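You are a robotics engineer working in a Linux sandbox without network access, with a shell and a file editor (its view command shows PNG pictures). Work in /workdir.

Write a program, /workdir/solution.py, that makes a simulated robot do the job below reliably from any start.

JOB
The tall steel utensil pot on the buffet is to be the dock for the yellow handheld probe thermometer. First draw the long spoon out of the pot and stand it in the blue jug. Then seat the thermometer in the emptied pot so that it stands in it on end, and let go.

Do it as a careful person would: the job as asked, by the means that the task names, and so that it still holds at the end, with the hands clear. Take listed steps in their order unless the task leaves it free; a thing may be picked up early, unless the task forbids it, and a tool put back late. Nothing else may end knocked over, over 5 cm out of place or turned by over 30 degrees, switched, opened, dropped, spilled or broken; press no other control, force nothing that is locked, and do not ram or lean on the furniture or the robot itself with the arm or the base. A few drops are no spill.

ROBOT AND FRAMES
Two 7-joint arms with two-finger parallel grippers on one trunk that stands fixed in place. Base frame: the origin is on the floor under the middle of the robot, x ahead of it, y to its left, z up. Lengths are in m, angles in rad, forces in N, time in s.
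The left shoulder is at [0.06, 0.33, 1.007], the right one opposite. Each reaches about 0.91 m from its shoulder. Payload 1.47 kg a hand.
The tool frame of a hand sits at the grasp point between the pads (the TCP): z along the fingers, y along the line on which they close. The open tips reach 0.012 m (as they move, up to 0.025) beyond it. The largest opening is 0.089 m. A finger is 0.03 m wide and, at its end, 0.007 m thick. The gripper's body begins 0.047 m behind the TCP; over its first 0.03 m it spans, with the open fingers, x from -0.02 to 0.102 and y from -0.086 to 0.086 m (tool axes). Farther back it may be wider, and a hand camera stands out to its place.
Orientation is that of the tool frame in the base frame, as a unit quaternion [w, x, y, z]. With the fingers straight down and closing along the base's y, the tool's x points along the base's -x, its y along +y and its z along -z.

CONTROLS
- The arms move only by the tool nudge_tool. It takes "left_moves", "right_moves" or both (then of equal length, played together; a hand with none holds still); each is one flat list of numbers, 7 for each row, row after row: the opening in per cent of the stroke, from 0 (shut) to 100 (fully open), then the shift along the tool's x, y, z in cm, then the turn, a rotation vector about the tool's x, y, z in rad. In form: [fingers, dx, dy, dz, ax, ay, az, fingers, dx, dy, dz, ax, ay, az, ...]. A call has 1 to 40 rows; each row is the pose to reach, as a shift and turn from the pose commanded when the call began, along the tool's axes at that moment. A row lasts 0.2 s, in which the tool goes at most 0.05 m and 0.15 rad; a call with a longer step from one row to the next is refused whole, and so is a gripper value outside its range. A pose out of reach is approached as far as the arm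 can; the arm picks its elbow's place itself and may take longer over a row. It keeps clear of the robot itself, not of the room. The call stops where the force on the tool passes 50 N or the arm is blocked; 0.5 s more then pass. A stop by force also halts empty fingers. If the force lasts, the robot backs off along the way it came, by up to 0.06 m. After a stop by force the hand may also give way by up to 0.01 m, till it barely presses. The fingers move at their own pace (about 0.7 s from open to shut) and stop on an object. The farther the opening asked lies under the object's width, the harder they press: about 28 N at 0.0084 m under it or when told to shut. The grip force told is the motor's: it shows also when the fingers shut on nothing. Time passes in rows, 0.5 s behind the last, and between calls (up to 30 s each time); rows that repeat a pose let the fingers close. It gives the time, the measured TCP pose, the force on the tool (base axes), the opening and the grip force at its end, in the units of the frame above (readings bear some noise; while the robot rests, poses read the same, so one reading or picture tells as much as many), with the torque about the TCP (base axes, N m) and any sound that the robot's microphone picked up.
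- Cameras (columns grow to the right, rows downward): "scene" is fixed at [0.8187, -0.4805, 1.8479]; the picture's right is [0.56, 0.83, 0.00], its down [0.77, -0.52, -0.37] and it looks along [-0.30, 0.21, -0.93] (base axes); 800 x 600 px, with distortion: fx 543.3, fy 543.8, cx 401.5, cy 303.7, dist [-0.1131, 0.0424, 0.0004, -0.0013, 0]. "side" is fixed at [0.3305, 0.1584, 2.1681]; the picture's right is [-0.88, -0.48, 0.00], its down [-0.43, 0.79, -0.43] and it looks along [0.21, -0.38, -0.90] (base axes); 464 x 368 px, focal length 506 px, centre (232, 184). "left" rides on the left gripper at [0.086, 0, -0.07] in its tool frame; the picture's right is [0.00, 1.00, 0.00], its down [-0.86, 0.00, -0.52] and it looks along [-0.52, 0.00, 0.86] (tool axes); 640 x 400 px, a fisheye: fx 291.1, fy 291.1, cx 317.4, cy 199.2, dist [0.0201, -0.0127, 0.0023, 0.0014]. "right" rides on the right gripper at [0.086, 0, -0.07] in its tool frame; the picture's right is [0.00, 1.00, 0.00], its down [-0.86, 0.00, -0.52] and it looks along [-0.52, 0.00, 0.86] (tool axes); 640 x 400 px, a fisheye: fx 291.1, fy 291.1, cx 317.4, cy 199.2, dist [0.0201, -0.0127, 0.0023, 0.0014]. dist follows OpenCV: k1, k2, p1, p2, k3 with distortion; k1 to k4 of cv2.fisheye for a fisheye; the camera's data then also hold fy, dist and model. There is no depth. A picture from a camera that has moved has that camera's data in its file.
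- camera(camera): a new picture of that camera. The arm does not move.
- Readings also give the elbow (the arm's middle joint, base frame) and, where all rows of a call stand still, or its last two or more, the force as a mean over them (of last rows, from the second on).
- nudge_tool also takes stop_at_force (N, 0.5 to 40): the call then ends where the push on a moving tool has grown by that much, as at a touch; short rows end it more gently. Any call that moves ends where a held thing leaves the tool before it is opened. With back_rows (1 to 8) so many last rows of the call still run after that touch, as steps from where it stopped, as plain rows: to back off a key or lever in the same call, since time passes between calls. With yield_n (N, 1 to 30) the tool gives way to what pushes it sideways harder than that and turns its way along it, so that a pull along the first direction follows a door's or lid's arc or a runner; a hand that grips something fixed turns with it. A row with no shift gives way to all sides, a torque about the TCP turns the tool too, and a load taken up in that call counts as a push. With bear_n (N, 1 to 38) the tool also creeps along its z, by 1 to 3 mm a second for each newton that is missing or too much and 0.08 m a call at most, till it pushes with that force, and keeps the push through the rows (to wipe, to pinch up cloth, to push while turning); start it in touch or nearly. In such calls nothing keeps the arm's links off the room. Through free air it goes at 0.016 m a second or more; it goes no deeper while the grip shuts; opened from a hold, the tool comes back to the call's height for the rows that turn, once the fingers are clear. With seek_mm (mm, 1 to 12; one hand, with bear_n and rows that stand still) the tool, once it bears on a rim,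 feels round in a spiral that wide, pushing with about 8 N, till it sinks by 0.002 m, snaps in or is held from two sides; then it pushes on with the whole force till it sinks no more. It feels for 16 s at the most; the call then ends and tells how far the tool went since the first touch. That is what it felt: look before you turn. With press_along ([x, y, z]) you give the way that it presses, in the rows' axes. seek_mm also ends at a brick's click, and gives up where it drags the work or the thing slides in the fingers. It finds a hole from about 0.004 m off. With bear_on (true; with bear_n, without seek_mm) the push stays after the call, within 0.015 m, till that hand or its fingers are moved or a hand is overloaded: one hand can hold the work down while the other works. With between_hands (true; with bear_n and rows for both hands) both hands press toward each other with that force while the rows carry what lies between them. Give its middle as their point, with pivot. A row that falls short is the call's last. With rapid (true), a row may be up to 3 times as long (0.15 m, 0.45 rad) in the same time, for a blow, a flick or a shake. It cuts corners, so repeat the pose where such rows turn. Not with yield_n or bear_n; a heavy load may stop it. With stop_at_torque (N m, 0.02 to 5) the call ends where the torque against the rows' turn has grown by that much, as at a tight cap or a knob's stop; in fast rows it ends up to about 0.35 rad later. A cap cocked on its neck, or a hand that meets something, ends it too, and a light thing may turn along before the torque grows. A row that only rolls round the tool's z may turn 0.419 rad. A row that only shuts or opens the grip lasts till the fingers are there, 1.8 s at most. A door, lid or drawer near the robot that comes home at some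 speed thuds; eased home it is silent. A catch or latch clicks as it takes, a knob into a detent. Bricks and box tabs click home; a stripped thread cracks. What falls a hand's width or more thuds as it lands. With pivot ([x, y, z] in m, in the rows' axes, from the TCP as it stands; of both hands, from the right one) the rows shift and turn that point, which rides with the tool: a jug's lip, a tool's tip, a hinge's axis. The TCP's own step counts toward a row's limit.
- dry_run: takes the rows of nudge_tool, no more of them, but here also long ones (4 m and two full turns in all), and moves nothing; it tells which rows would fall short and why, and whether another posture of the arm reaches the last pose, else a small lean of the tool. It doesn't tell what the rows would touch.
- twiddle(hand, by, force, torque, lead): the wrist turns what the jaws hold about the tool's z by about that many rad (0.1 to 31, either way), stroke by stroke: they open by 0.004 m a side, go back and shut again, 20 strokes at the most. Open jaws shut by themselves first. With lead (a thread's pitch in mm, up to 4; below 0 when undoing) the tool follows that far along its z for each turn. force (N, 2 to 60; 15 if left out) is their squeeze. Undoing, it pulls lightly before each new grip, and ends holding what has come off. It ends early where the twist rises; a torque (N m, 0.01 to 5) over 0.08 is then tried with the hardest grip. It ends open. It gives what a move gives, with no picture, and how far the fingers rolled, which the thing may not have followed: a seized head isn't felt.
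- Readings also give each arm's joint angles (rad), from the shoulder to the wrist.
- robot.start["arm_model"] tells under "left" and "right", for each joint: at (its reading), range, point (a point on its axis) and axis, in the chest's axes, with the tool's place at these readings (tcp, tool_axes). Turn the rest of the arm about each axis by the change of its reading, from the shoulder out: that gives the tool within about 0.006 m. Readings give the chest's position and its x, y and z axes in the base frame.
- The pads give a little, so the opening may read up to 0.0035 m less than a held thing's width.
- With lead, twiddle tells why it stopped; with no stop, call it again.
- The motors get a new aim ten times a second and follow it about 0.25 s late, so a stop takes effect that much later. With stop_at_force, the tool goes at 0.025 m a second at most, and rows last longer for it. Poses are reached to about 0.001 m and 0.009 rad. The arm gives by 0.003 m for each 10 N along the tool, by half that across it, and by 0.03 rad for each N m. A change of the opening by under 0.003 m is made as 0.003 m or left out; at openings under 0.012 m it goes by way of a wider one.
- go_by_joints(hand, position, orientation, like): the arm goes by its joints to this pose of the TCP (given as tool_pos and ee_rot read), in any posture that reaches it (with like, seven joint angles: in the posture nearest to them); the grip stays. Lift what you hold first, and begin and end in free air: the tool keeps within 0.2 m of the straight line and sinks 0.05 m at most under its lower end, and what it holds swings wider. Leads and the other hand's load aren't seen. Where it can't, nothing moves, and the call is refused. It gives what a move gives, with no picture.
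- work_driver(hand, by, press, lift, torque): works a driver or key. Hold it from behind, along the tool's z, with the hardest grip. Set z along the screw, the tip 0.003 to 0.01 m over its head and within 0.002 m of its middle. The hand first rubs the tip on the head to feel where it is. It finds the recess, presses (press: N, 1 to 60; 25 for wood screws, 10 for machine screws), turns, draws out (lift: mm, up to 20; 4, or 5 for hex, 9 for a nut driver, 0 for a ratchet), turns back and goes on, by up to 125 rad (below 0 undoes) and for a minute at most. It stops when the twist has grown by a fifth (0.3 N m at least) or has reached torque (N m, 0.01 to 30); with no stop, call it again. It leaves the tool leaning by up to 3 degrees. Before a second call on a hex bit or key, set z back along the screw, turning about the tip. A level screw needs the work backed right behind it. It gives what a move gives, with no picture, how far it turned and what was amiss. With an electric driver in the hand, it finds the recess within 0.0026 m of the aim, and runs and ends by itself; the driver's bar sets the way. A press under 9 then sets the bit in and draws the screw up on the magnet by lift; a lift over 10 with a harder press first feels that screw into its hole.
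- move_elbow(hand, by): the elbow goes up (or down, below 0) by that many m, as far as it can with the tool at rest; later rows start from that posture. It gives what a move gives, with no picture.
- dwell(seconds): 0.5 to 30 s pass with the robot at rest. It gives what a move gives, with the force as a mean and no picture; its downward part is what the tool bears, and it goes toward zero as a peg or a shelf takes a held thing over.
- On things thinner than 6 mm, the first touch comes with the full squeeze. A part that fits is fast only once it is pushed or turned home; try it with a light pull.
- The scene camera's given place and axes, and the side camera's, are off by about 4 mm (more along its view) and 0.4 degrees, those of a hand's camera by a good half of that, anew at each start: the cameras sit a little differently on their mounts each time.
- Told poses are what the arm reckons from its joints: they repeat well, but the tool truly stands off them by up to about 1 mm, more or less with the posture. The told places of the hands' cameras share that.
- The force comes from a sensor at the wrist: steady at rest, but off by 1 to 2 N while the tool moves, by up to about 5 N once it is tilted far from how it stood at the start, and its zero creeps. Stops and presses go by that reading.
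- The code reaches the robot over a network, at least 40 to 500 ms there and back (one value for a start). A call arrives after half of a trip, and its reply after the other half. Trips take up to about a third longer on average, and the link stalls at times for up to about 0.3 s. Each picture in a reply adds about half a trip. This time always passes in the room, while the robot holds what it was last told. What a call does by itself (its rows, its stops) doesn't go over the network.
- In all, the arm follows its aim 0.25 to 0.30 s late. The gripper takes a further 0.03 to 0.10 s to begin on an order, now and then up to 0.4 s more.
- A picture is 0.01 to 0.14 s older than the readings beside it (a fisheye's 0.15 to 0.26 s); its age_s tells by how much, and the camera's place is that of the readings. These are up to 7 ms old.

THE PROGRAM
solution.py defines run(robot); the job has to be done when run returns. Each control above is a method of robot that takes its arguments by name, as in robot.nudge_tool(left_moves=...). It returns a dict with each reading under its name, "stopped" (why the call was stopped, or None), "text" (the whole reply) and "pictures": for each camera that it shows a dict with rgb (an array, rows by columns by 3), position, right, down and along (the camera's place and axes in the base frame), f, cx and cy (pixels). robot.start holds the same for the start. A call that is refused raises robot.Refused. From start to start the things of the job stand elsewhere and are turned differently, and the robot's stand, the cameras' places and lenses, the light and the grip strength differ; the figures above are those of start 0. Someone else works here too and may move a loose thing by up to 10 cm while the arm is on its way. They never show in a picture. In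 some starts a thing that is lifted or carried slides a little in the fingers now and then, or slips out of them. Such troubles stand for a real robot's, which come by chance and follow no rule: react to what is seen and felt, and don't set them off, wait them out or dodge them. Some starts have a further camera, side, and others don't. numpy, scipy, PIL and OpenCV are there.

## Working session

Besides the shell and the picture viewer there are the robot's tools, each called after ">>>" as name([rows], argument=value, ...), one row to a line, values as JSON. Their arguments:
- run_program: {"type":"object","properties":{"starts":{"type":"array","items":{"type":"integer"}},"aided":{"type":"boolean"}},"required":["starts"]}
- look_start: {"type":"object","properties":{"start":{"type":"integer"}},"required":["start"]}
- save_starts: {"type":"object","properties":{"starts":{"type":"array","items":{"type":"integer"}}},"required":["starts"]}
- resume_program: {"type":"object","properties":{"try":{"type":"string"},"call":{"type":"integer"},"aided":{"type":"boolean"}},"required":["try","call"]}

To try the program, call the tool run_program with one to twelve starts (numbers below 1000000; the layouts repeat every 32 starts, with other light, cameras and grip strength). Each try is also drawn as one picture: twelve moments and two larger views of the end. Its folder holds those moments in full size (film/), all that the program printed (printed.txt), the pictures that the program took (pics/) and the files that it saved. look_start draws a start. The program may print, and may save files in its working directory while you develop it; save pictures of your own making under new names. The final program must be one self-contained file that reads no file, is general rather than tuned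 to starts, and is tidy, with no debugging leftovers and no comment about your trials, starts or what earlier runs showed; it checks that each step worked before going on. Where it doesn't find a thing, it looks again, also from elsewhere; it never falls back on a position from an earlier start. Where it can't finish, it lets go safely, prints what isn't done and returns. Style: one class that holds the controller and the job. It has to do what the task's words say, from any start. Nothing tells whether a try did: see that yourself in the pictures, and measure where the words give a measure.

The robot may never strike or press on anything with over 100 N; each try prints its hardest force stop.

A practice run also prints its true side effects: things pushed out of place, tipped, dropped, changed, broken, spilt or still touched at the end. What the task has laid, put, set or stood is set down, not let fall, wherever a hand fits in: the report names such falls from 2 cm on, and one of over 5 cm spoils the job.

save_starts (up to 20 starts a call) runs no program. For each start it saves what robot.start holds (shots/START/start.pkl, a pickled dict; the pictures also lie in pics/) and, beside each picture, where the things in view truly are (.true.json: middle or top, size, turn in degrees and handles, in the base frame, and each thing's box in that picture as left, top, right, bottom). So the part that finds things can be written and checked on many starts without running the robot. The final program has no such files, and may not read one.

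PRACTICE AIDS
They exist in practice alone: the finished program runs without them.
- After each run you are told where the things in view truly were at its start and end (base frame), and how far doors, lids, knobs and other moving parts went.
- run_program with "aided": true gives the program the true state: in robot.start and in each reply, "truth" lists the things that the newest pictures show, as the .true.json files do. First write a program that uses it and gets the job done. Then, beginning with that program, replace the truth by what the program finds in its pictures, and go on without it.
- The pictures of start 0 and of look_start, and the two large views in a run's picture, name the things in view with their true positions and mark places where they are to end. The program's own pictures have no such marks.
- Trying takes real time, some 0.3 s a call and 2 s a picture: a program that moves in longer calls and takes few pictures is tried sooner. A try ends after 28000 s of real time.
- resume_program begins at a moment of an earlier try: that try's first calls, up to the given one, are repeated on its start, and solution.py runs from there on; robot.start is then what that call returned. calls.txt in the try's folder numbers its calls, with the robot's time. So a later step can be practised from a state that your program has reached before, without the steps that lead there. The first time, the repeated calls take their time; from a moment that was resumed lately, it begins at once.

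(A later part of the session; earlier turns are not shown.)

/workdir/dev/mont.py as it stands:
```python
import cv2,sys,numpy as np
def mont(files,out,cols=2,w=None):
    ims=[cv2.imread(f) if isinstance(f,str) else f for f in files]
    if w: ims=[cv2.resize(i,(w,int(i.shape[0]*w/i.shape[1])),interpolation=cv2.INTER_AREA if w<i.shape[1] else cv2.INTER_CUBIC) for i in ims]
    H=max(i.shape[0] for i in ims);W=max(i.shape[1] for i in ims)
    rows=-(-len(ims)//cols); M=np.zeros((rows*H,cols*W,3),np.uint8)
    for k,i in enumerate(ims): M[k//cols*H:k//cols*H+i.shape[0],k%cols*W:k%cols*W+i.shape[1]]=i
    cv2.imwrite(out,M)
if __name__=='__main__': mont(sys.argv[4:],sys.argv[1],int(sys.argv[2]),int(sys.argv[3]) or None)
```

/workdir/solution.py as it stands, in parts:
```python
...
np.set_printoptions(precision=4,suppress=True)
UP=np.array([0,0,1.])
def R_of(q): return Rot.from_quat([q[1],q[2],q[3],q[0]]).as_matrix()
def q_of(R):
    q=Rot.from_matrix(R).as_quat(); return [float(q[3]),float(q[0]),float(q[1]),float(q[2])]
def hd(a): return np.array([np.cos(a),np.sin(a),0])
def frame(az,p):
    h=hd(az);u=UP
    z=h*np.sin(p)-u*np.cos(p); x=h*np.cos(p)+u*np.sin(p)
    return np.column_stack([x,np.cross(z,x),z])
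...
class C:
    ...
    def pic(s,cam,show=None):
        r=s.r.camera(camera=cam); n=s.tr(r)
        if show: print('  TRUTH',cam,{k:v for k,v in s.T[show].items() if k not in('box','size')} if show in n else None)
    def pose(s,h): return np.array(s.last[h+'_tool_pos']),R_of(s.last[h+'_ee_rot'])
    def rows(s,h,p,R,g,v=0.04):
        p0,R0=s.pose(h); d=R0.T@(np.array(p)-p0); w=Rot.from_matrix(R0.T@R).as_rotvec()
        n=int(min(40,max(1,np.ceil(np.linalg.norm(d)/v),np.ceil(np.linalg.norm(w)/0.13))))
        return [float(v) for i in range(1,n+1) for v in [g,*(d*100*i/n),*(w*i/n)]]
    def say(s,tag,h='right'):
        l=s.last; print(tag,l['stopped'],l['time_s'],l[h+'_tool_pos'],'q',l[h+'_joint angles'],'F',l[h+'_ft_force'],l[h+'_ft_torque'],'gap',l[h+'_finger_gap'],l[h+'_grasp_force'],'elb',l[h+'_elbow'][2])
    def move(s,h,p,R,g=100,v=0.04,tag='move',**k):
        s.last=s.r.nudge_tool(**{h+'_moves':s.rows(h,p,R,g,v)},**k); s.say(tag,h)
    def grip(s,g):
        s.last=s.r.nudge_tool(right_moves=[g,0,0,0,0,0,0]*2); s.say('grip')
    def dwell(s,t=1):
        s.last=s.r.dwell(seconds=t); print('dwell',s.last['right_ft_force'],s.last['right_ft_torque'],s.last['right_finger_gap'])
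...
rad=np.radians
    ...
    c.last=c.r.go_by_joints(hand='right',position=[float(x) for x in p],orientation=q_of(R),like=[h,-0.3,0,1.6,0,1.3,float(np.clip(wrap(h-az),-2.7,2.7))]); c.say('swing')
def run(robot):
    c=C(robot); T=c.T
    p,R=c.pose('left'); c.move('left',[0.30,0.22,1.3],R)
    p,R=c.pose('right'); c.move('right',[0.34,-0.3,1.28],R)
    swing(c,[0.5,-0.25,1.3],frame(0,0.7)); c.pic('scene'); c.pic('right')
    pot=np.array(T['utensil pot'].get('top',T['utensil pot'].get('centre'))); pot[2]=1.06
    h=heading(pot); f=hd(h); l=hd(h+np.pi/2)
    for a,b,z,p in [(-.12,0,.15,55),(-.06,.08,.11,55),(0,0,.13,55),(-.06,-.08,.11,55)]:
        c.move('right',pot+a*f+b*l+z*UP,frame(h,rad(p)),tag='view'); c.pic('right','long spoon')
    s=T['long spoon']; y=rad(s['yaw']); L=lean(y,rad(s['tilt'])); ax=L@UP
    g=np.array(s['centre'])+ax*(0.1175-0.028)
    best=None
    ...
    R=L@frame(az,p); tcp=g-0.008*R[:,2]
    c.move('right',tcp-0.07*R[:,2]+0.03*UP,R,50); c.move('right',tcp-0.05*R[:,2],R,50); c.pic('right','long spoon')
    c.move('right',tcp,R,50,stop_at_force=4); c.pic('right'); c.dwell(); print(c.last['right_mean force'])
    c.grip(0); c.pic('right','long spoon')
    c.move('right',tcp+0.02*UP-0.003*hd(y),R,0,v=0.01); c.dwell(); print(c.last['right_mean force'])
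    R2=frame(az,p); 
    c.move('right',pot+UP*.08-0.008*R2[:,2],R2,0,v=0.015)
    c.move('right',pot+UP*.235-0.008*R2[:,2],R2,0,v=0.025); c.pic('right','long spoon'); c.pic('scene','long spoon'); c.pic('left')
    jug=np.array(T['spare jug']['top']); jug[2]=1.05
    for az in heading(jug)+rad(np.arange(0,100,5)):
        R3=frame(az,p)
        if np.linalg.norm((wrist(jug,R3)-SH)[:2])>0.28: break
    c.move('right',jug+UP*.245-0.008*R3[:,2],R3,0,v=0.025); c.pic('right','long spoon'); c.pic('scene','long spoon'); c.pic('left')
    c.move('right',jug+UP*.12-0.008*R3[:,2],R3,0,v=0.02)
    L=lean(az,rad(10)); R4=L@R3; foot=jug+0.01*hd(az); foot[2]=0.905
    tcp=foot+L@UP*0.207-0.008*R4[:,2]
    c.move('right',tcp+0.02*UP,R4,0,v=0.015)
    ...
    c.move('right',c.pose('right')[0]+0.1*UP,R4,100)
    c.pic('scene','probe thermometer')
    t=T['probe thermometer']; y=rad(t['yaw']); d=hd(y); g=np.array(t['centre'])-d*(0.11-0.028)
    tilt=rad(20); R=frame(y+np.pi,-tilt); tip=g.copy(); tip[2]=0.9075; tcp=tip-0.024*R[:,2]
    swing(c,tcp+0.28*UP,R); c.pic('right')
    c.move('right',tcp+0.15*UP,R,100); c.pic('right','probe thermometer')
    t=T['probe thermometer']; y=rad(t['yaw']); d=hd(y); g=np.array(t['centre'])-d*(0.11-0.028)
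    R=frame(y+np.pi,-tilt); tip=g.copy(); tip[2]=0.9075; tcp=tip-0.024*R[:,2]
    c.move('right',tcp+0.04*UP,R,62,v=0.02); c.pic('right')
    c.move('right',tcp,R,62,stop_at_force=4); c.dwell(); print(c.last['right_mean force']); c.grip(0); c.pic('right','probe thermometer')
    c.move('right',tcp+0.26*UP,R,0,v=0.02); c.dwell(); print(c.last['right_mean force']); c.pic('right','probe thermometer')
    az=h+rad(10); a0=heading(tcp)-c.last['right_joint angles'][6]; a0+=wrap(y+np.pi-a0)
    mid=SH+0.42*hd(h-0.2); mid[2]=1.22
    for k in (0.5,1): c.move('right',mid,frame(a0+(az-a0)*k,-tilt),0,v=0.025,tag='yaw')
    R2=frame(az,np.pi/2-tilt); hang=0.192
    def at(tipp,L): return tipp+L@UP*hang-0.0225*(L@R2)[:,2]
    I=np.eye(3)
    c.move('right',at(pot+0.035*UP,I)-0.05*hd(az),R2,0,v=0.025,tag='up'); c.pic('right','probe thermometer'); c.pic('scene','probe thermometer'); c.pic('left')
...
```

>>> run_program(starts=[0,3,4], aided=true)

```text
start 0: the program ran to its end; ended at 93 s after 72 calls; force stops 0; side effects: none; picture: runs/004_start0/film.png
truly, at the start (base frame, m): long spoon middle [0.845, -0.312, 1.02], turned 61.0 degrees; probe thermometer middle [0.417, -0.415, 0.909], turned 140.0 degrees; utensil pot top [0.828, -0.343, 0.904], turned 41.0 degrees; cheese slice middle [0.349, 0.039, 0.927], turned 66.0 degrees; cheese slice middle [0.351, 0.037, 0.918], turned -12.0 degrees; cheese slice middle [0.349, 0.059, 0.924], turned 40.0 degrees; cheese slice middle [0.361, 0.05, 0.921], turned 14.0 degrees; margarine tub lid middle [0.468, 0.019, 0.961], turned -66.0 degrees; cheese slice middle [0.353, 0.037, 0.909], turned -90.0 degrees; cheese slice middle [0.347, 0.057, 0.915], turned -38.0 degrees; cheese slice middle [0.36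, 0.054, 0.912], turned -64.0 degrees; cream cheese tub lid middle [0.468, 0.114, 0.981], turned -75.0 degrees; margarine tub middle [0.468, 0.019, 0.933], turned -66.0 degrees; cheese platter middle [0.408, 0.054, 0.908], turned -90.0 degrees; cream cheese tub middle [0.468, 0.114, 0.943], turned -75.0 degrees; enamel jug middle [0.615, -0.153, 0.975], turned 174.0 degrees
truly, at the end (base frame, m): long spoon middle [0.624, -0.139, 1.02], turned 18.0 degrees; probe thermometer middle [0.407, -0.325, 0.909], turned 135.0 degrees; utensil pot top [0.828, -0.343, 0.904], turned 41.0 degrees; jam pouch middle [0.695, -0.388, 0.977], turned -96.0 degrees; jam pouch middle [0.643, -0.388, 0.977], turned -96.0 degrees; jam pouch middle [0.591, -0.388, 0.977], turned -96.0 degrees; utensil pot middle [0.828, -0.343, 0.98], turned 41.0 degrees; wooden caddy middle [0.641, -0.388, 0.93], turned -90.0 degrees; enamel jug middle [0.615, -0.153, 0.975], turned 174.0 degrees; cream cheese tub lid middle [0.468, 0.114, 0.981], turned -75.0 degrees; bread slice middle [0.787, -0.562, 0.954]; bread slice middle [0.787, -0.562, 0.941]; bread box lid middle [0.758, -0.67, 1.023], turned to -0.0 degrees (shut 0.0, open 88.0); bread slice middle [0.792, -0.562, 0.928]; thermometer button middle [0.467, -0.385, 0.921], slid to -0.0 (shut 0.0, open 0.003); napkin wad middle [0.384, 0.456, 0.983], turned -90.0 degrees
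truly, parts that move: thermometer button slides from 0 (shut) to 3 (open) mm: -0 at the start, -0 to -0 on the way, -0 at the end; toaster browning dial turns from 0 (shut) to 250 (open) degrees: 100 at the start, 100 to 100 on the way, 100 at the end; bread box lid turns from 0 (shut) to 88 (open) degrees: -0 at the start, -0 to -0 on the way, -0 at the end; toaster cancel button slides from 0 (shut) to 2 (open) mm: -0 at the start, -0 to -0 on the way, -0 at the end; toaster lever slides from 0 (shut) to 76 (open) mm: -0 at the start, -0 to -0 on the way, -0 at the end; bread tongs arm turns from 0 (shut) to 14 (open) degrees: -0 at the start, -0 to -0 on the way, -0 at the end
, 'centre': [0.407, -0.325, 0.909], 'yaw': 135.0, 'tilt': 0, 'foot_top_z': [0.9, 0.918]}
yaw None 67.2 [0.4704, -0.4201, 1.2203] q [-0.403, 0.396, 0.323, 0.731, -0.093, 2.374, 0.134] F [-0.5, 0.3, -0.4] [-0.04, -0.06, 0.02] gap 0.0 22.8 elb 1.2579
yaw None 68.7 [0.4699, -0.4206, 1.2199] q [-0.375, 0.356, 0.384, 0.805, -0.248, 2.34, -0.291] F [-0.4, 0.7, -0.3] [-0.09, -0.06, 0.05] gap 0.0 22.9 elb 1.2651
up None 72.1 [0.7582, -0.3546, 1.2944] q [-0.454, 0.15, 0.457, 1.567, 0.499, 0.265, -0.606] F [1.4, -2.6, -0.4] [0.14, 0.06, 0.36] gap 0.0 22.9 elb 1.2901
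  TRUTH right {'name': 'probe thermometer', 'centre': [0.407, -0.325, 0.909], 'yaw': 135.0, 'tilt': 0, 'foot_top_z': [0.9, 0.918]}
  TRUTH scene {'name': 'probe thermometer', 'centre': [0.407, -0.325, 0.909], 'yaw': 135.0, 'tilt': 0, 'foot_top_z': [0.9, 0.918]}
move None 73.9 [0.8073, -0.3468, 1.2894] q [-0.387, 0.344, 0.445, 1.363, 0.246, 0.267, -0.414] F [1.4, -2.7, -0.3] [0.14, 0.06, 0.37] gap 0.0 23.3 elb 1.2669
move None 75.8 [0.8072, -0.3457, 1.1801] q [-0.555, 0.398, 0.675, 1.635, 0.398, -0.03, -0.651] F [1.4, -2.5, -0.4] [0.13, 0.05, 0.35] gap 0.0 22.8 elb 1.2608
move None 77.7 [0.8495, -0.3399, 1.1234] q [-0.246, 0.539, 0.305, 1.408, 0.227, 0.187, -0.433] F [1.2, -2.2, -0.3] [0.16, 0.09, 0.28] gap 0.0 23.0 elb 1.2331
touch None 81.2 [0.8498, -0.3397, 1.0968] q [-0.251, 0.559, 0.316, 1.452, 0.237, 0.129, -0.443] F [1.3, -2.2, -0.2] [0.16, 0.1, 0.28] gap 0.0 22.4 elb 1.2289
  TRUTH right {'name': 'probe thermometer', 'centre': [0.407, -0.325, 0.909], 'yaw': 135.0, 'tilt': 0, 'foot_top_z': [0.9, 0.918]}
grip None 82.8 [0.8498, -0.3396, 1.0968] q [-0.251, 0.559, 0.316, 1.45, 0.237, 0.129, -0.443] F [1.2, -2.1, -0.1] [0.16, 0.11, 0.27] gap 0.0577 0.1 elb 1.2289
move None 84.4 [0.7892, -0.3499, 1.1313] q [-0.445, 0.332, 0.49, 1.703, 0.363, 0.115, -0.562] F [1.2, -2.3, -0.1] [0.17, 0.11, 0.29] gap 0.0577 0.0 elb 1.2692
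  TRUTH right {'name': 'probe thermometer', 'centre': [0.407, -0.325, 0.909], 'yaw': 135.0, 'tilt': 0, 'foot_top_z': [0.9, 0.918]}
move None 87.0 [0.6812, -0.366, 1.2599] q [-0.536, -0.054, 0.414, 1.679, 0.391, 0.658, -0.475] F [1.2, -1.8, -0.4] [0.17, 0.1, 0.22] gap 0.0884 0.1 elb 1.3019
dwell [1.1, -1.8, -0.2] [0.17, 0.1, 0.21] 0.0884
  TRUTH right {'name': 'probe thermometer', 'centre': [0.407, -0.325, 0.909], 'yaw': 135.0, 'tilt': 0, 'foot_top_z': [0.9, 0.918]}
  TRUTH scene {'name': 'long spoon', 'centre': [0.624, -0.139, 1.02], 'yaw': 18.0, 'tilt': 12, 'foot_top_z': [0.902, 1.137]}

start 3: the program ran to its end; ended at 86 s after 72 calls; force stops 0; side effects: none; picture: runs/004_start3/film.png
truly, at the start (base frame, m): long spoon middle [0.62, -0.175, 1.02], turned -134.0 degrees; spare jug top [0.395, -0.062, 0.905], turned 6.0 degrees; probe thermometer middle [0.428, -0.326, 0.909], turned -40.0 degrees; utensil pot top [0.644, -0.15, 0.904], turned -154.0 degrees; enamel jug middle [0.372, -0.064, 0.975], turned 6.0 degrees; thermometer button middle [0.363, -0.272, 0.921], slid to -0.0 (shut 0.0, open 0.003); margarine tub lid middle [0.468, 0.119, 0.961], turned -66.0 degrees; cheese slice middle [0.349, 0.139, 0.927], turned 66.0 degrees; cheese slice middle [0.351, 0.137, 0.918], turned -12.0 degrees; cheese slice middle [0.349, 0.159, 0.924], turned 40.0 degrees; cheese slice middle [0.361, 0.15, 0.921], turned 14.0 degrees; cheese slice middle [0.353, 0.137, 0.909], turned -90.0 degrees; cheese slice middle [0.347, 0.157, 0.915], turned -38.0 degrees; cheese slice middle [0.36, 0.154, 0.912], turned -64.0 degrees; cream cheese tub lid middle [0.468, 0.214, 0.981], turned -75.0 degrees; margarine tub middle [0.468, 0.119,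 0.933], turned -66.0 degrees
truly, at the end (base frame, m): long spoon middle [0.403, -0.028, 1.021], turned -101.0 degrees; spare jug top [0.395, -0.062, 0.905], turned 6.0 degrees; probe thermometer middle [0.667, -0.138, 1.012], turned -154.0 degrees; utensil pot top [0.644, -0.15, 0.904], turned -154.0 degrees; thermometer button middle [0.671, -0.137, 1.098], slid to -0.0 (shut 0.0, open 0.003); jam pouch middle [0.591, -0.289, 0.977], turned -96.0 degrees; utensil pot middle [0.644, -0.15, 0.98], turned -154.0 degrees; jam pouch middle [0.643, -0.289, 0.977], turned -96.0 degrees; enamel jug middle [0.372, -0.064, 0.975], turned 6.0 degrees; cream cheese tub lid middle [0.468, 0.214, 0.981], turned -75.0 degrees; jam pouch middle [0.695, -0.289, 0.977], turned -96.0 degrees; wooden caddy middle [0.641, -0.289, 0.93], turned -90.0 degrees; cheese slice middle [0.349, 0.159, 0.924], turned 40.0 degrees; cheese slice middle [0.349, 0.139, 0.927], turned 66.0 degrees; cheese slice middle [0.361, 0.15, 0.921], turned 14.0 degrees; margarine tub lid middle [0.468, 0.119, 0.961], turned -66.0 degrees
truly, parts that move: thermometer button slides from 0 (shut) to 3 (open) mm: -0 at the start, -0 to -0 on the way, -0 at the end; toaster cancel button slides from 0 (shut) to 2 (open) mm: -0 at the start, -0 to -0 on the way, -0 at the end; bread tongs arm turns from 0 (shut) to 14 (open) degrees: -0 at the start, -0 to -0 on the way, -0 at the end; toaster lever slides from 0 (shut) to 76 (open) mm: -0 at the start, -0 to -0 on the way, -0 at the end; toaster browning dial turns from 0 (shut) to 250 (open) degrees: 100 at the start, 100 to 100 on the way, 100 at the end
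0.1, 0.2, -0.6] [-0.01, 0.0, -0.01] gap 0.032 28.1 elb 1.299
yaw None 64.2 [0.4782, -0.2883, 1.2199] q [0.188, 0.339, -0.021, 0.813, -0.134, 2.32, -0.38] F [-0.4, 0.0, -0.8] [0.0, -0.07, 0.0] gap 0.032 27.7 elb 1.2659
up None 67.6 [0.5803, -0.1835, 1.294] q [0.393, -0.403, -0.093, 2.122, 0.6, 0.253, -0.677] F [-0.3, -0.2, -0.8] [0.01, 0.01, 0.01] gap 0.032 27.8 elb 1.2968
  TRUTH right {'name': 'probe thermometer', 'centre': [0.599, -0.174, 1.202], 'yaw': -149.0, 'tilt': 89, 'foot_top_z': [1.092, 1.312]}
  TRUTH scene {'name': 'probe thermometer', 'centre': [0.599, -0.174, 1.202], 'yaw': -149.0, 'tilt': 89, 'foot_top_z': [1.092, 1.312]}
move None 69.3 [0.6251, -0.1592, 1.2908] q [0.429, -0.236, -0.105, 1.983, 0.627, 0.218, -0.688] F [-0.2, -0.2, -0.5] [0.0, 0.03, 0.03] gap 0.032 27.8 elb 1.3038
move None 71.2 [0.6251, -0.1591, 1.1789] q [0.89, -0.197, -0.447, 2.101, 1.41, -0.01, -1.497] F [0.2, 0.0, 0.1] [-0.04, 0.14, 0.04] gap 0.032 28.2 elb 1.3039
move None 72.8 [0.6631, -0.1402, 1.1238] q [0.782, -0.002, -0.412, 2.039, 1.019, 0.11, -1.068] F [-0.4, -0.1, -0.6] [0.01, 0.0, 0.03] gap 0.032 27.7 elb 1.3001
touch stopped in row 11 (right hand): the force on the tool changed by as much as was asked; the commanded pose now lies on the row's line, as far along as the tool got 75.7 [0.6631, -0.1404, 1.1061] q [0.778, 0.024, -0.401, 2.035, 1.19, 0.099, -1.227] F [-0.6, -0.1, 0.6] [0.0, 0.02, 0.01] gap 0.032 28.0 elb 1.299
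  TRUTH right {'name': 'probe thermometer', 'centre': [0.667, -0.138, 1.012], 'yaw': -154.0, 'tilt': 79, 'foot_top_z': [0.902, 1.122]}
grip None 77.2 [0.6631, -0.1404, 1.1061] q [0.778, 0.024, -0.401, 2.035, 1.189, 0.099, -1.225] F [-0.5, -0.2, 0.1] [0.02, -0.01, 0.02] gap 0.058 0.1 elb 1.299
move None 78.7 [0.6094, -0.1667, 1.1405] q [0.648, -0.232, -0.29, 2.257, 0.719, 0.093, -0.834] F [-0.2, 0.2, -0.5] [0.02, -0.05, -0.01] gap 0.058 0.1 elb 1.304
  TRUTH right {'name': 'probe thermometer', 'centre': [0.667, -0.138, 1.012], 'yaw': -154.0, 'tilt': 79, 'foot_top_z': [0.902, 1.122]}
move None 80.5 [0.5101, -0.2189, 1.2611] q [0.262, -0.576, -0.072, 2.143, 0.278, 0.716, -0.41] F [0.0, 0.1, -0.2] [0.01, 0.02, 0.01] gap 0.0888 0.1 elb 1.2809
dwell [-0.1, -0.1, 0.2] [0.0, 0.03, 0.03] 0.0888
  TRUTH right {'name': 'probe thermometer', 'centre': [0.667, -0.138, 1.012], 'yaw': -154.0, 'tilt': 79, 'foot_top_z': [0.902, 1.122]}
  TRUTH scene {'name': 'long spoon', 'centre': [0.403, -0.028, 1.021], 'yaw': -101.0, 'tilt': 10, 'foot_top_z': [0.903, 1.138]}

start 4: the program ran to its end; ended at 115 s after 72 calls; force stops 0; side effects: none; picture: runs/004_start4/film.png
truly, at the start (base frame, m): long spoon middle [0.859, -0.121, 1.02], turned 16.0 degrees; spare jug top [0.515, -0.11, 0.905], turned -178.0 degrees; probe thermometer middle [0.344, -0.467, 0.909], turned -92.0 degrees; utensil pot top [0.825, -0.131, 0.904], turned -4.0 degrees; thermometer button middle [0.347, -0.382, 0.921], slid to -0.0 (shut 0.0, open 0.003); enamel jug middle [0.538, -0.109, 0.975], turned -178.0 degrees; margarine tub lid middle [0.468, 0.169, 0.961], turned -66.0 degrees; cheese slice middle [0.349, 0.189, 0.927], turned 66.0 degrees; cheese slice middle [0.351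, 0.187, 0.918], turned -12.0 degrees; jam pouch middle [0.591, -0.239, 0.977], turned -96.0 degrees; cheese slice middle [0.361, 0.2, 0.921], turned 14.0 degrees; cheese slice middle [0.349, 0.209, 0.924], turned 40.0 degrees; cheese slice middle [0.353, 0.187, 0.909], turned -90.0 degrees; cheese slice middle [0.347, 0.207, 0.915], turned -38.0 degrees; margarine tub middle [0.468, 0.169, 0.933], turned -66.0 degrees; cheese slice middle [0.36, 0.204, 0.912], turned -64.0 degrees
truly, at the end (base frame, m): long spoon middle [0.537, -0.085, 1.02], turned 50.0 degrees; spare jug top [0.515, -0.11, 0.905], turned -178.0 degrees; probe thermometer middle [0.85, -0.122, 1.012], turned -153.0 degrees; utensil pot top [0.825, -0.131, 0.904], turned -3.0 degrees; thermometer button middle [0.853, -0.119, 1.098], slid to -0.0 (shut 0.0, open 0.003); jam pouch middle [0.695, -0.239, 0.977], turned -96.0 degrees; jam pouch middle [0.643, -0.239, 0.977], turned -96.0 degrees; jam pouch middle [0.591, -0.239, 0.977], turned -96.0 degrees; utensil pot middle [0.825, -0.131, 0.98], turned -3.0 degrees; wooden caddy middle [0.641, -0.239, 0.93], turned -90.0 degrees; enamel jug middle [0.538, -0.109, 0.975], turned -178.0 degrees; cream cheese tub lid middle [0.468, 0.264, 0.981], turned -75.0 degrees; cheese slice middle [0.349, 0.189, 0.927], turned 66.0 degrees; cheese slice middle [0.349, 0.209, 0.924], turned 40.0 degrees; margarine tub lid middle [0.468, 0.169, 0.961], turned -66.0 degrees; cheese slice middle [0.361, 0.2, 0.921], turned 14.0 degrees
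truly, parts that move: thermometer button slides from 0 (shut) to 3 (open) mm: -0 at the start, -0 to -0 on the way, -0 at the end; bread tongs arm turns from 0 (shut) to 14 (open) degrees: -0 at the start, -0 to -0 on the way, -0 at the end; toaster browning dial turns from 0 (shut) to 250 (open) degrees: 100 at the start, 100 to 100 on the way, 100 at the end; toaster cancel button slides from 0 (shut) to 2 (open) mm: -0 at the start, -0 to -0 on the way, -0 at the end; toaster lever slides from 0 (shut) to 76 (open) mm: -0 at the start, -0 to -0 on the way, -0 at the end; bread box lid turns from 0 (shut) to 88 (open) degrees: -0 at the start, -0 to -0 on the way, -0 at the end
 F [0.1, -0.1, -0.5] [0.01, -0.01, -0.02] gap 0.032 27.8 elb 1.284
yaw None 85.4 [0.4785, -0.3071, 1.2205] q [-0.187, 0.361, 0.525, 0.813, -0.291, 2.342, -0.258] F [-0.3, 0.3, -0.7] [-0.04, -0.06, -0.02] gap 0.032 27.3 elb 1.2648
up None 89.9 [0.7603, -0.1607, 1.2942] q [-0.353, 0.262, 0.675, 1.491, 0.237, 0.243, -0.419] F [0.7, -0.1, -0.7] [0.05, 0.05, 0.09] gap 0.032 27.7 elb 1.2792
  TRUTH right {'name': 'probe thermometer', 'centre': [0.78, -0.153, 1.204], 'yaw': 26.0, 'tilt': 90, 'foot_top_z': [1.094, 1.314]}
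  TRUTH scene {'name': 'probe thermometer', 'centre': [0.78, -0.153, 1.204], 'yaw': 27.0, 'tilt': 90, 'foot_top_z': [1.094, 1.314]}
move None 92.9 [0.8058, -0.1398, 1.2897] q [-0.145, 0.454, 0.524, 1.23, 0.037, 0.3, -0.279] F [0.7, -0.3, -0.9] [0.07, 0.04, 0.11] gap 0.032 27.9 elb 1.2501
move None 95.0 [0.8056, -0.1399, 1.1805] q [-0.257, 0.482, 0.637, 1.536, 0.099, 0.005, -0.393] F [0.7, -0.1, -1.0] [0.07, 0.01, 0.08] gap 0.032 27.9 elb 1.2471
move None 97.6 [0.8455, -0.122, 1.1235] q [-0.026, 0.649, 0.394, 1.265, 0.007, 0.232, -0.278] F [0.6, -0.1, -0.8] [0.06, 0.03, 0.08] gap 0.032 28.4 elb 1.211
touch stopped in row 12 (right hand): the force on the tool changed by as much as was asked; the commanded pose now lies on the row's line, as far along as the tool got 100.9 [0.8447, -0.1222, 1.1046] q [-0.03, 0.656, 0.393, 1.304, 0.005, 0.192, -0.284] F [1.0, 0.0, 0.6] [0.05, 0.0, 0.08] gap 0.032 27.6 elb 1.2101
  TRUTH right {'name': 'probe thermometer', 'centre': [0.85, -0.122, 1.012], 'yaw': -153.0, 'tilt': 80, 'foot_top_z': [0.902, 1.122]}
grip None 102.8 [0.8447, -0.1222, 1.1046] q [-0.028, 0.656, 0.393, 1.304, 0.005, 0.192, -0.284] F [0.8, -0.1, -0.2] [0.07, 0.03, 0.09] gap 0.058 0.0 elb 1.2101
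move None 104.6 [0.7895, -0.1476, 1.1391] q [-0.204, 0.419, 0.531, 1.587, 0.103, 0.159, -0.349] F [0.8, -0.4, -0.2] [0.09, 0.03, 0.12] gap 0.058 0.1 elb 1.256
  TRUTH right {'name': 'probe thermometer', 'centre': [0.85, -0.122, 1.012], 'yaw': -153.0, 'tilt': 80, 'foot_top_z': [0.902, 1.122]}
move None 107.8 [0.6886, -0.1928, 1.2598] q [-0.401, 0.031, 0.581, 1.597, 0.304, 0.658, -0.414] F [0.7, -0.3, -0.1] [0.08, 0.05, 0.09] gap 0.0887 0.0 elb 1.2988
dwell [0.7, -0.4, -0.1] [0.08, 0.04, 0.09] 0.0887
  TRUTH right {'name': 'probe thermometer', 'centre': [0.85, -0.122, 1.012], 'yaw': -153.0, 'tilt': 80, 'foot_top_z': [0.902, 1.122]}
  TRUTH scene {'name': 'long spoon', 'centre': [0.537, -0.085, 1.02], 'yaw': 50.0, 'tilt': 13, 'foot_top_z': [0.902, 1.137]}
```

```bash
cd /workdir; f(){ sed -e "s/{'name': //; s/'centre': //; s/, 'foot_top_z'//; s/None //; s/\] \[[^]]*\] gap/] gap/; s/(right hand).*got/(f)/" $1; }; f runs/004_start0/printed.txt | sed -n '12,56p' | cut -c1-170 | sed 's/q \[[^]]*\]//'; for s in 3 4; do echo == $s; f runs/004_start$s/printed.txt | sed -n '12p;18,20p;23p;26,29p;33,34p;40p;44,46p;48,51p' | cut -c1-170; done
```

```text
plan [15.     65.     46.9698] 0.6167142193732355
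move 18.3 [0.7857, -0.3139, 1.1782]  F [1.1, -2.1, 0.0] gap 0.0444 0.2 elb 1.2762
move 20.2 [0.8021, -0.3079, 1.1382]  F [1.3, -2.4, -0.1] gap 0.0444 0.0 elb 1.2649
  TRUTH right 'long spoon', [0.845, -0.312, 1.02], 'yaw': 61.0, 'tilt': 9: [0.902, 1.138]}
move 23.0 [0.845, -0.3003, 1.1119]  F [1.2, -2.4, -0.1] gap 0.0444 0.1 elb 1.2361
dwell [1.2, -2.4, -0.2] [0.18, 0.1, 0.3] 0.0444
[1.2, -2.33, -0.16]
grip 26.2 [0.8448, -0.3007, 1.1128]  F [1.3, -2.3, -0.1] gap 0.003 25.0 elb 1.2361
  TRUTH right 'long spoon', [0.845, -0.312, 1.02], 'yaw': 13.0, 'tilt': 9: [0.902, 1.138]}
move 27.5 [0.8441, -0.3043, 1.1327]  F [1.6, -2.3, -0.5] gap 0.003 25.0 elb 1.2391
dwell [1.3, -2.4, -0.7] [0.19, 0.09, 0.3] 0.003
[1.36, -2.42, -0.69]
move 30.5 [0.8208, -0.3444, 1.1436]  F [1.5, -2.4, -0.7] gap 0.003 25.0 elb 1.2521
move 32.6 [0.8213, -0.3448, 1.2973]  F [1.4, -2.7, -0.4] gap 0.003 24.8 elb 1.2501
  TRUTH right 'long spoon', [0.829, -0.343, 1.205], 'yaw': 14.0, 'tilt': 0: [1.087, 1.322]}
  TRUTH scene 'long spoon', [0.829, -0.343, 1.205], 'yaw': 14.0, 'tilt': 0: [1.087, 1.323]}
move 36.6 [0.5856, -0.1529, 1.2974]  F [1.6, -3.3, -1.0] gap 0.003 24.1 elb 1.2968
  TRUTH right 'long spoon', [0.593, -0.151, 1.201], 'yaw': 19.0, 'tilt': 0: [1.084, 1.319]}
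  TRUTH scene 'long spoon', [0.593, -0.15, 1.201], 'yaw': 19.0, 'tilt': 0: [1.084, 1.319]}
move 39.2 [0.5846, -0.153, 1.1734]  F [1.1, -2.8, -0.6] gap 0.003 25.0 elb 1.301
move 40.8 [0.6291, -0.1379, 1.1345]  F [1.1, -2.2, -0.5] gap 0.003 24.5 elb 1.3029
touch stopped in row 11 (f) 43.7 [0.6295, -0.1381, 1.1169]  F [1.3, -2.4, 0.2] gap 0.003 24.8 elb 1.303
  TRUTH right 'long spoon', [0.621, -0.141, 1.021], 'yaw': 19.0, 'tilt': 10: [0.903, 1.138]}
grip 45.3 [0.6295, -0.1381, 1.1169]  F [1.0, -2.4, 0.1] gap 0.0359 0.2 elb 1.303
move 46.6 [0.583, -0.1553, 1.1505]  F [1.1, -2.4, -0.1] gap 0.0359 0.1 elb 1.3001
  TRUTH right 'long spoon', [0.624, -0.139, 1.02], 'yaw': 18.0, 'tilt': 12: [0.902, 1.137]}
move 48.0 [0.5823, -0.1546, 1.2513]  F [1.1, -2.4, 0.0] gap 0.0884 0.1 elb 1.2981
  TRUTH scene 'probe thermometer', [0.417, -0.415, 0.909], 'yaw': 140.0, 'tilt': 0: [0.9, 0.918]}
swing 51.1 [0.486, -0.4732, 1.2104]  F [-0.1, -0.1, -0.3] gap 0.0884 0.0 elb 1.2301
move 52.9 [0.486, -0.4725, 1.0794]  F [-0.2, -0.1, -0.1] gap 0.0884 0.1 elb 1.283
  TRUTH right 'probe thermometer', [0.417, -0.415, 0.909], 'yaw': 140.0, 'tilt': 0: [0.9, 0.918]}
move 54.9 [0.4859, -0.4729, 0.9703]  F [-0.3, -0.1, -0.1] gap 0.0555 0.1 elb 1.283
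move 57.4 [0.4868, -0.4726, 0.9297]  F [-0.4, 0.0, 0.0] gap 0.0555 0.1 elb 1.279
dwell [-0.2, -0.1, -0.1] [0.03, -0.03, 0.0] 0.0555
[-0.25, -0.08, -0.01]
grip 60.4 [0.4867, -0.4726, 0.93]  F [-0.3, -0.2, -0.1] gap 0.0 22.4 elb 1.28
  TRUTH right 'probe thermometer', [0.407, -0.325, 0.909], 'yaw': 135.0, 'tilt': 0: [0.9, 0.918]}
move 64.0 [0.4852, -0.4738, 1.1901]  F [-0.3, -0.1, -0.1] gap 0.0 23.2 elb 1.258
dwell [-0.3, -0.2, -0.2] [0.04, -0.03, -0.01] 0.0
[-0.23, -0.14, -0.05]
  TRUTH right 'probe thermometer', [0.407, -0.325, 0.909], 'yaw': 135.0, 'tilt': 0: [0.9, 0.918]}
yaw 67.2 [0.4704, -0.4201, 1.2203]  F [-0.5, 0.3, -0.4] gap 0.0 22.8 elb 1.2579
yaw 68.7 [0.4699, -0.4206, 1.2199]  F [-0.4, 0.7, -0.3] gap 0.0 22.9 elb 1.2651
up 72.1 [0.7582, -0.3546, 1.2944]  F [1.4, -2.6, -0.4] gap 0.0 22.9 elb 1.2901
  TRUTH right 'probe thermometer', [0.407, -0.325, 0.909], 'yaw': 135.0, 'tilt': 0: [0.9, 0.918]}
== 3
plan [30.     55.      1.1303] 0.5555422094804199
[-0.15, -0.11, 0.15]
grip 22.4 [0.6053, -0.1905, 1.1123] q [1.412, -0.522, -1.107, 2.26, 0.738, 0.236, -1.344] F [0.1, 0.0, 0.1] gap 0.0027 24.9 elb 1.2732
  TRUTH right 'long spoon', [0.62, -0.175, 1.02], 'yaw': -133.0, 'tilt': 9: [0.902, 1.138]}
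[0.18, 0.1, -0.28]
  TRUTH right 'long spoon', [0.644, -0.15, 1.204], 'yaw': -133.0, 'tilt': 0: [1.086, 1.321]}
  TRUTH scene 'long spoon', [0.644, -0.15, 1.204], 'yaw': -133.0, 'tilt': 0: [1.086, 1.321]}
move 32.1 [0.3927, -0.0675, 1.2991] q [1.258, -0.698, -0.557, 1.991, 0.255, 0.991, -0.757] F [-0.3, 0.0, -0.6] gap 0.0027 24.1 elb 1.2598
  TRUTH right 'long spoon', [0.394, -0.061, 1.201], 'yaw': -102.0, 'tilt': 0: [1.084, 1.319]}
touch stopped in row 9 (f) 38.9 [0.4035, -0.0227, 1.1212] q [1.285, -0.588, -0.613, 2.334, 0.257, 0.702, -0.867] F [-0.3, 0.5, 0.8] gap 0.0027 24.8 elb 1.2752
  TRUTH right 'long spoon', [0.401, -0.032, 1.021], 'yaw': -101.0, 'tilt': 8: [0.903, 1.139]}
swing 45.5 [0.3585, -0.2681, 1.21] q [0.424, -0.625, 0.024, 1.962, -0.302, 1.653, -2.049] F [-0.1, 0.1, 0.2] gap 0.0888 0.0 elb 1.275
move 51.5 [0.3581, -0.2678, 0.9303] q [0.421, -0.695, -0.031, 2.805, -0.415, 0.906, -1.808] F [-0.2, 0.0, 0.0] gap 0.0548 0.0 elb 1.2661
dwell [-0.2, 0.1, 0.0] [0.0, -0.03, 0.0] 0.0548
[-0.12, 0.02, 0.12]
  TRUTH right 'probe thermometer', [0.428, -0.327, 0.909], 'yaw': -40.0, 'tilt': 0: [0.9, 0.918]}
move 58.0 [0.3583, -0.2683, 1.1895] q [0.44, -0.658, 0.014, 2.044, -0.309, 1.604, -2.028] F [0.1, -0.2, -0.8] gap 0.032 27.9 elb 1.2711
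dwell [-0.1, -0.2, -0.7] [0.04, 0.0, 0.0] 0.032
[-0.09, -0.12, -0.74]
== 4
plan [ 0.     70.      1.4188] 0.6115942815045837
[0.44, -0.24, -0.01]
grip 31.7 [0.8653, -0.1186, 1.1122] q [0.251, 0.705, 0.007, 1.182, -0.014, 0.187, 0.01] F [0.4, -0.2, -0.1] gap 0.0027 24.5 elb 1.196
  TRUTH right 'long spoon', [0.859, -0.122, 1.02], 'yaw': 15.0, 'tilt': 9: [0.902, 1.138]}
[0.61, -0.14, -0.32]
  TRUTH right 'long spoon', [0.825, -0.132, 1.205], 'yaw': 14.0, 'tilt': 1: [1.088, 1.323]}
  TRUTH scene 'long spoon', [0.824, -0.132, 1.205], 'yaw': 14.0, 'tilt': 1: [1.088, 1.323]}
move 44.5 [0.51, -0.1168, 1.2973] q [0.014, -0.499, 0.175, 2.089, 1.18, 0.78, -1.237] F [0.6, 0.4, -0.5] gap 0.0027 24.7 elb 1.2889
  TRUTH right 'long spoon', [0.515, -0.112, 1.205], 'yaw': 51.0, 'tilt': 0: [1.087, 1.323]}
touch stopped in row 14 (f) 53.7 [0.5398, -0.0805, 1.1126] q [0.106, -0.295, 0.278, 2.281, 1.332, 0.497, -1.501] F [0.3, 0.0, 0.6] gap 0.0027 24.8 elb 1.3021
  TRUTH right 'long spoon', [0.534, -0.089, 1.02], 'yaw': 51.0, 'tilt': 11: [0.903, 1.138]}
swing 63.1 [0.347, -0.3766, 1.2109] q [-0.33, -0.55, 0.286, 1.854, -0.202, 1.798, -1.67] F [0.5, -0.1, 0.1] gap 0.0887 0.0 elb 1.283
move 71.5 [0.347, -0.3766, 0.9305] q [-0.279, -0.613, 0.34, 2.702, -0.183, 1.049, -1.435] F [0.0, -0.3, 0.2] gap 0.0547 0.1 elb 1.2749
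dwell [-0.1, -0.4, 0.2] [0.04, 0.0, 0.0] 0.0547
[-0.02, -0.27, 0.27]
  TRUTH right 'probe thermometer', [0.343, -0.467, 0.909], 'yaw': -92.0, 'tilt': 0: [0.9, 0.918]}
move 78.9 [0.3463, -0.3777, 1.1893] q [-0.312, -0.583, 0.274, 1.944, -0.201, 1.74, -1.655] F [0.1, -0.3, -0.5] gap 0.032 27.2 elb 1.279
dwell [0.0, -0.3, -0.5] [0.05, 0.01, -0.01] 0.032
[0.11, -0.2, -0.56]
```

```bash
cd /workdir; ls runs/004_start3/pics/*.png | xargs -n1 basename | tr '\n' ' '; python3 dev/mont.py dev/a.png 4 400 $(ls runs/004_start3/pics/*right.png | tail -n +3)
```

```text
000_left.png 000_right.png 000_scene.png 000_side.png 005_scene.png 006_right.png 008_right.png 010_right.png 012_right.png 015_right.png 018_right.png 021_right.png 024_right.png 030_right.png 031_scene.png 032_left.png 034_right.png 035_scene.png 036_left.png 041_right.png 044_right.png 046_scene.png 048_right.png 050_right.png 053_right.png 058_right.png 062_right.png 067_right.png 068_scene.png 069_left.png 075_right.png 078_right.png 082_right.png 083_scene.png 
```

View /workdir/dev/a.png

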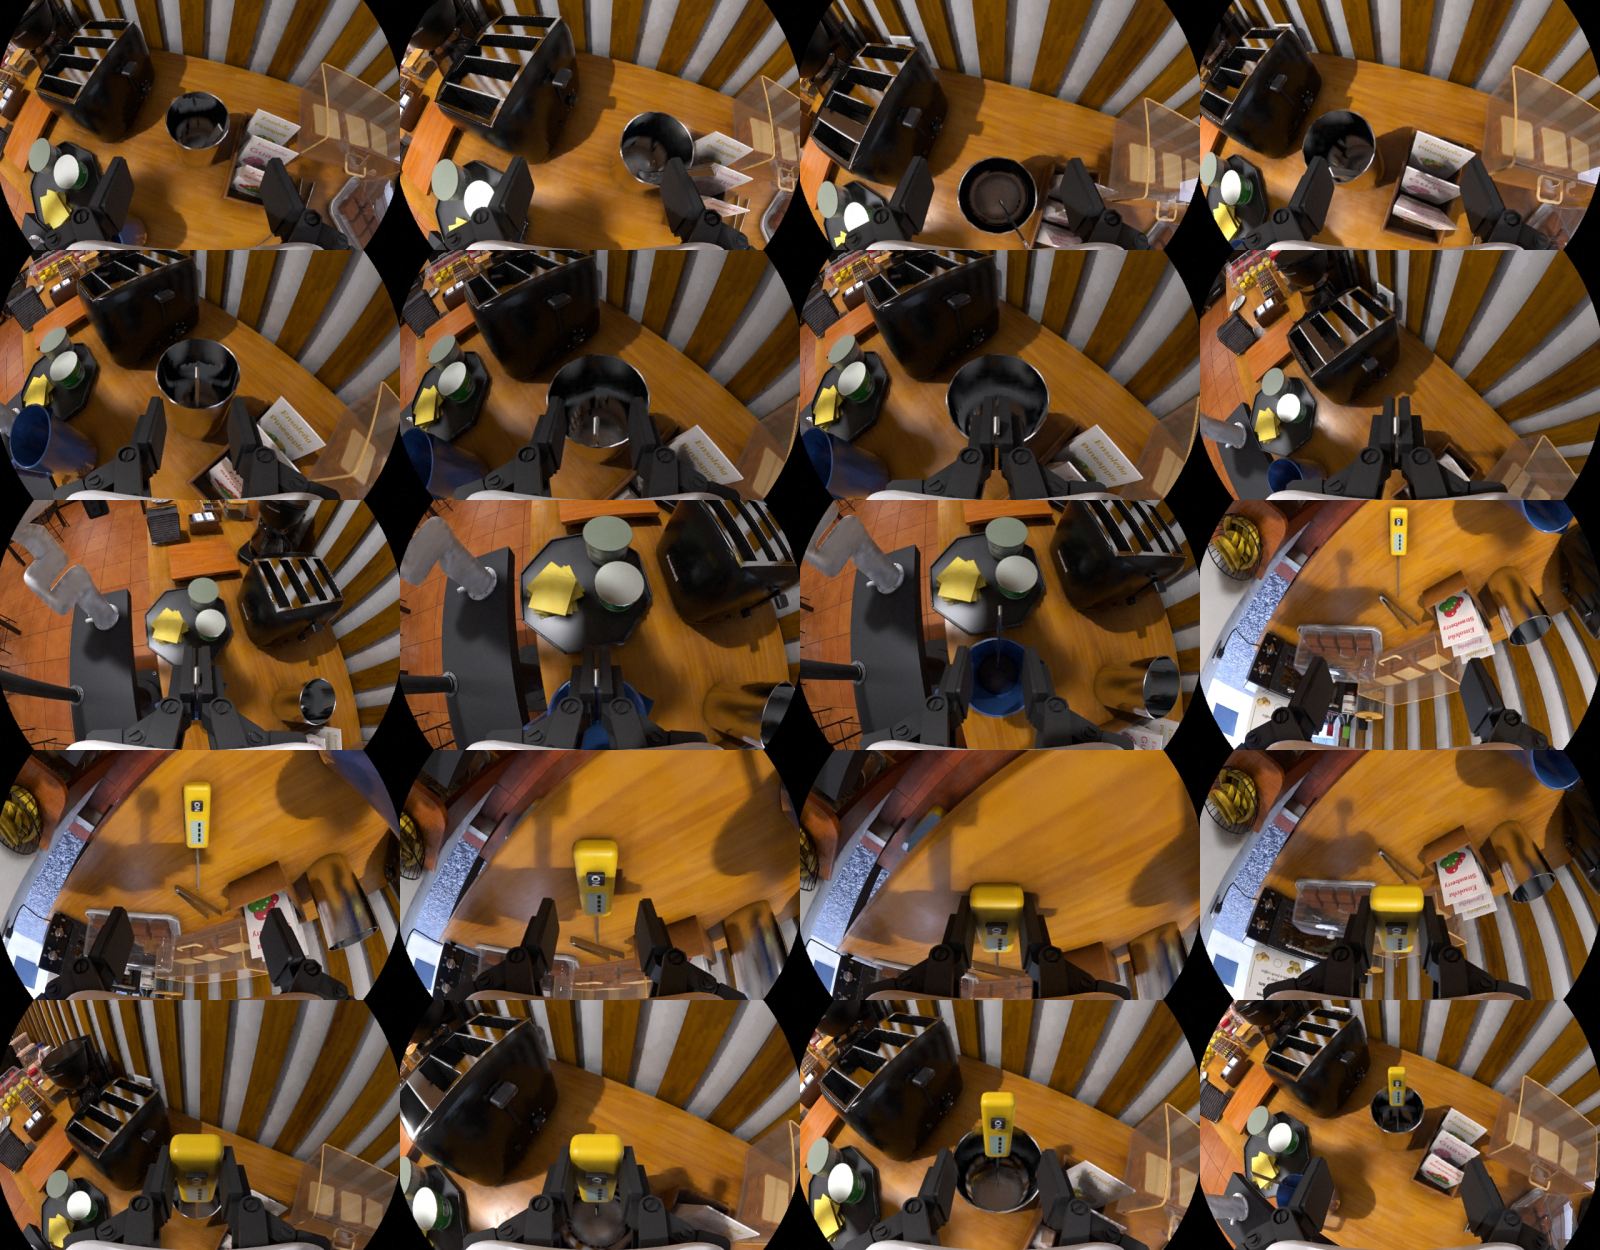

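```bash
cd /workdir; python3 - <<'E'
s=open('solution.py').read()
s=s.replace("UP=np.array([0,0,1.])","UP=np.array([0,0,1.])\nimport builtins\ndef print(*a):\n    with open('log.txt','a') as f: builtins.print(*a,file=f)",1)
s=s.replace("""    c.move('right',tcp+0.04*UP,R,62,v=0.02); c.pic('right')
""","""    c.move('right',tcp+0.04*UP,R,62,v=0.02); c.pic('right','probe thermometer')
    if np.linalg.norm(np.array(T['probe thermometer']['centre'])-t['centre'])>0.003:
        print('MOVED thermometer'); c.move('right',tcp+0.2*UP,R,62,v=0.03); c.pic('right'); c.pic('scene')
        t=T['probe thermometer']; y=rad(t['yaw']); d=hd(y); g=np.array(t['centre'])-d*(0.11-0.028)
        R=frame(y+np.pi,-tilt); tip=g.copy(); tip[2]=0.9075; tcp=tip-0.024*R[:,2]
        c.move('right',tcp+0.15*UP,R,62); c.pic('right'); c.move('right',tcp+0.04*UP,R,62,v=0.02); c.pic('right','probe thermometer')
""")
s=s.replace("    def move(s,h,p,R,g=100,v=0.04,tag='move',**k):\n        s.last=s.r.nudge_tool(**{h+'_moves':s.rows(h,p,R,g,v)},**k); s.say(tag,h)",
"""    def move(s,h,p,R,g=100,v=0.04,tag='move',**k):
        s.last=s.r.nudge_tool(**{h+'_moves':s.rows(h,p,R,g,v)},**k); s.say(tag,h)
        if 'sound' in s.last['text'] or 'heard' in s.last['text']: print('SOUND',s.last['text'][-300:])
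        if g==0 and (s.last['right_finger_gap']<0.001 or (s.last['stopped'] and tag!='touch')):
            print('LOST',s.last['text']); s.pic('right','long spoon'); s.dwell(2); p,R=s.pose('right'); p[2]=1.3; s.move(h,p,R); s.pic('right','probe thermometer'); s.move(h,[0.4,-0.3,1.3],R); s.pic('right','long spoon'); s.pic('scene','long spoon'); raise StopIteration""")
s=s.replace("def run(robot):","def run(robot):\n    try: run2(robot)\n    except StopIteration: pass\ndef run2(robot):")
s=s.replace("    jug=np.array(T['spare jug']['top']); jug[2]=1.05","    jug=np.array(T['spare jug']['top']) if 'spare jug' in T else np.array(T['enamel jug']['centre'])+0.023*hd(rad(T['enamel jug']['yaw'])); jug[2]=1.05")
open('solution.py','w').write(s)
E
cp solution.py dev/aided1.py
```

```text
(no output)
```

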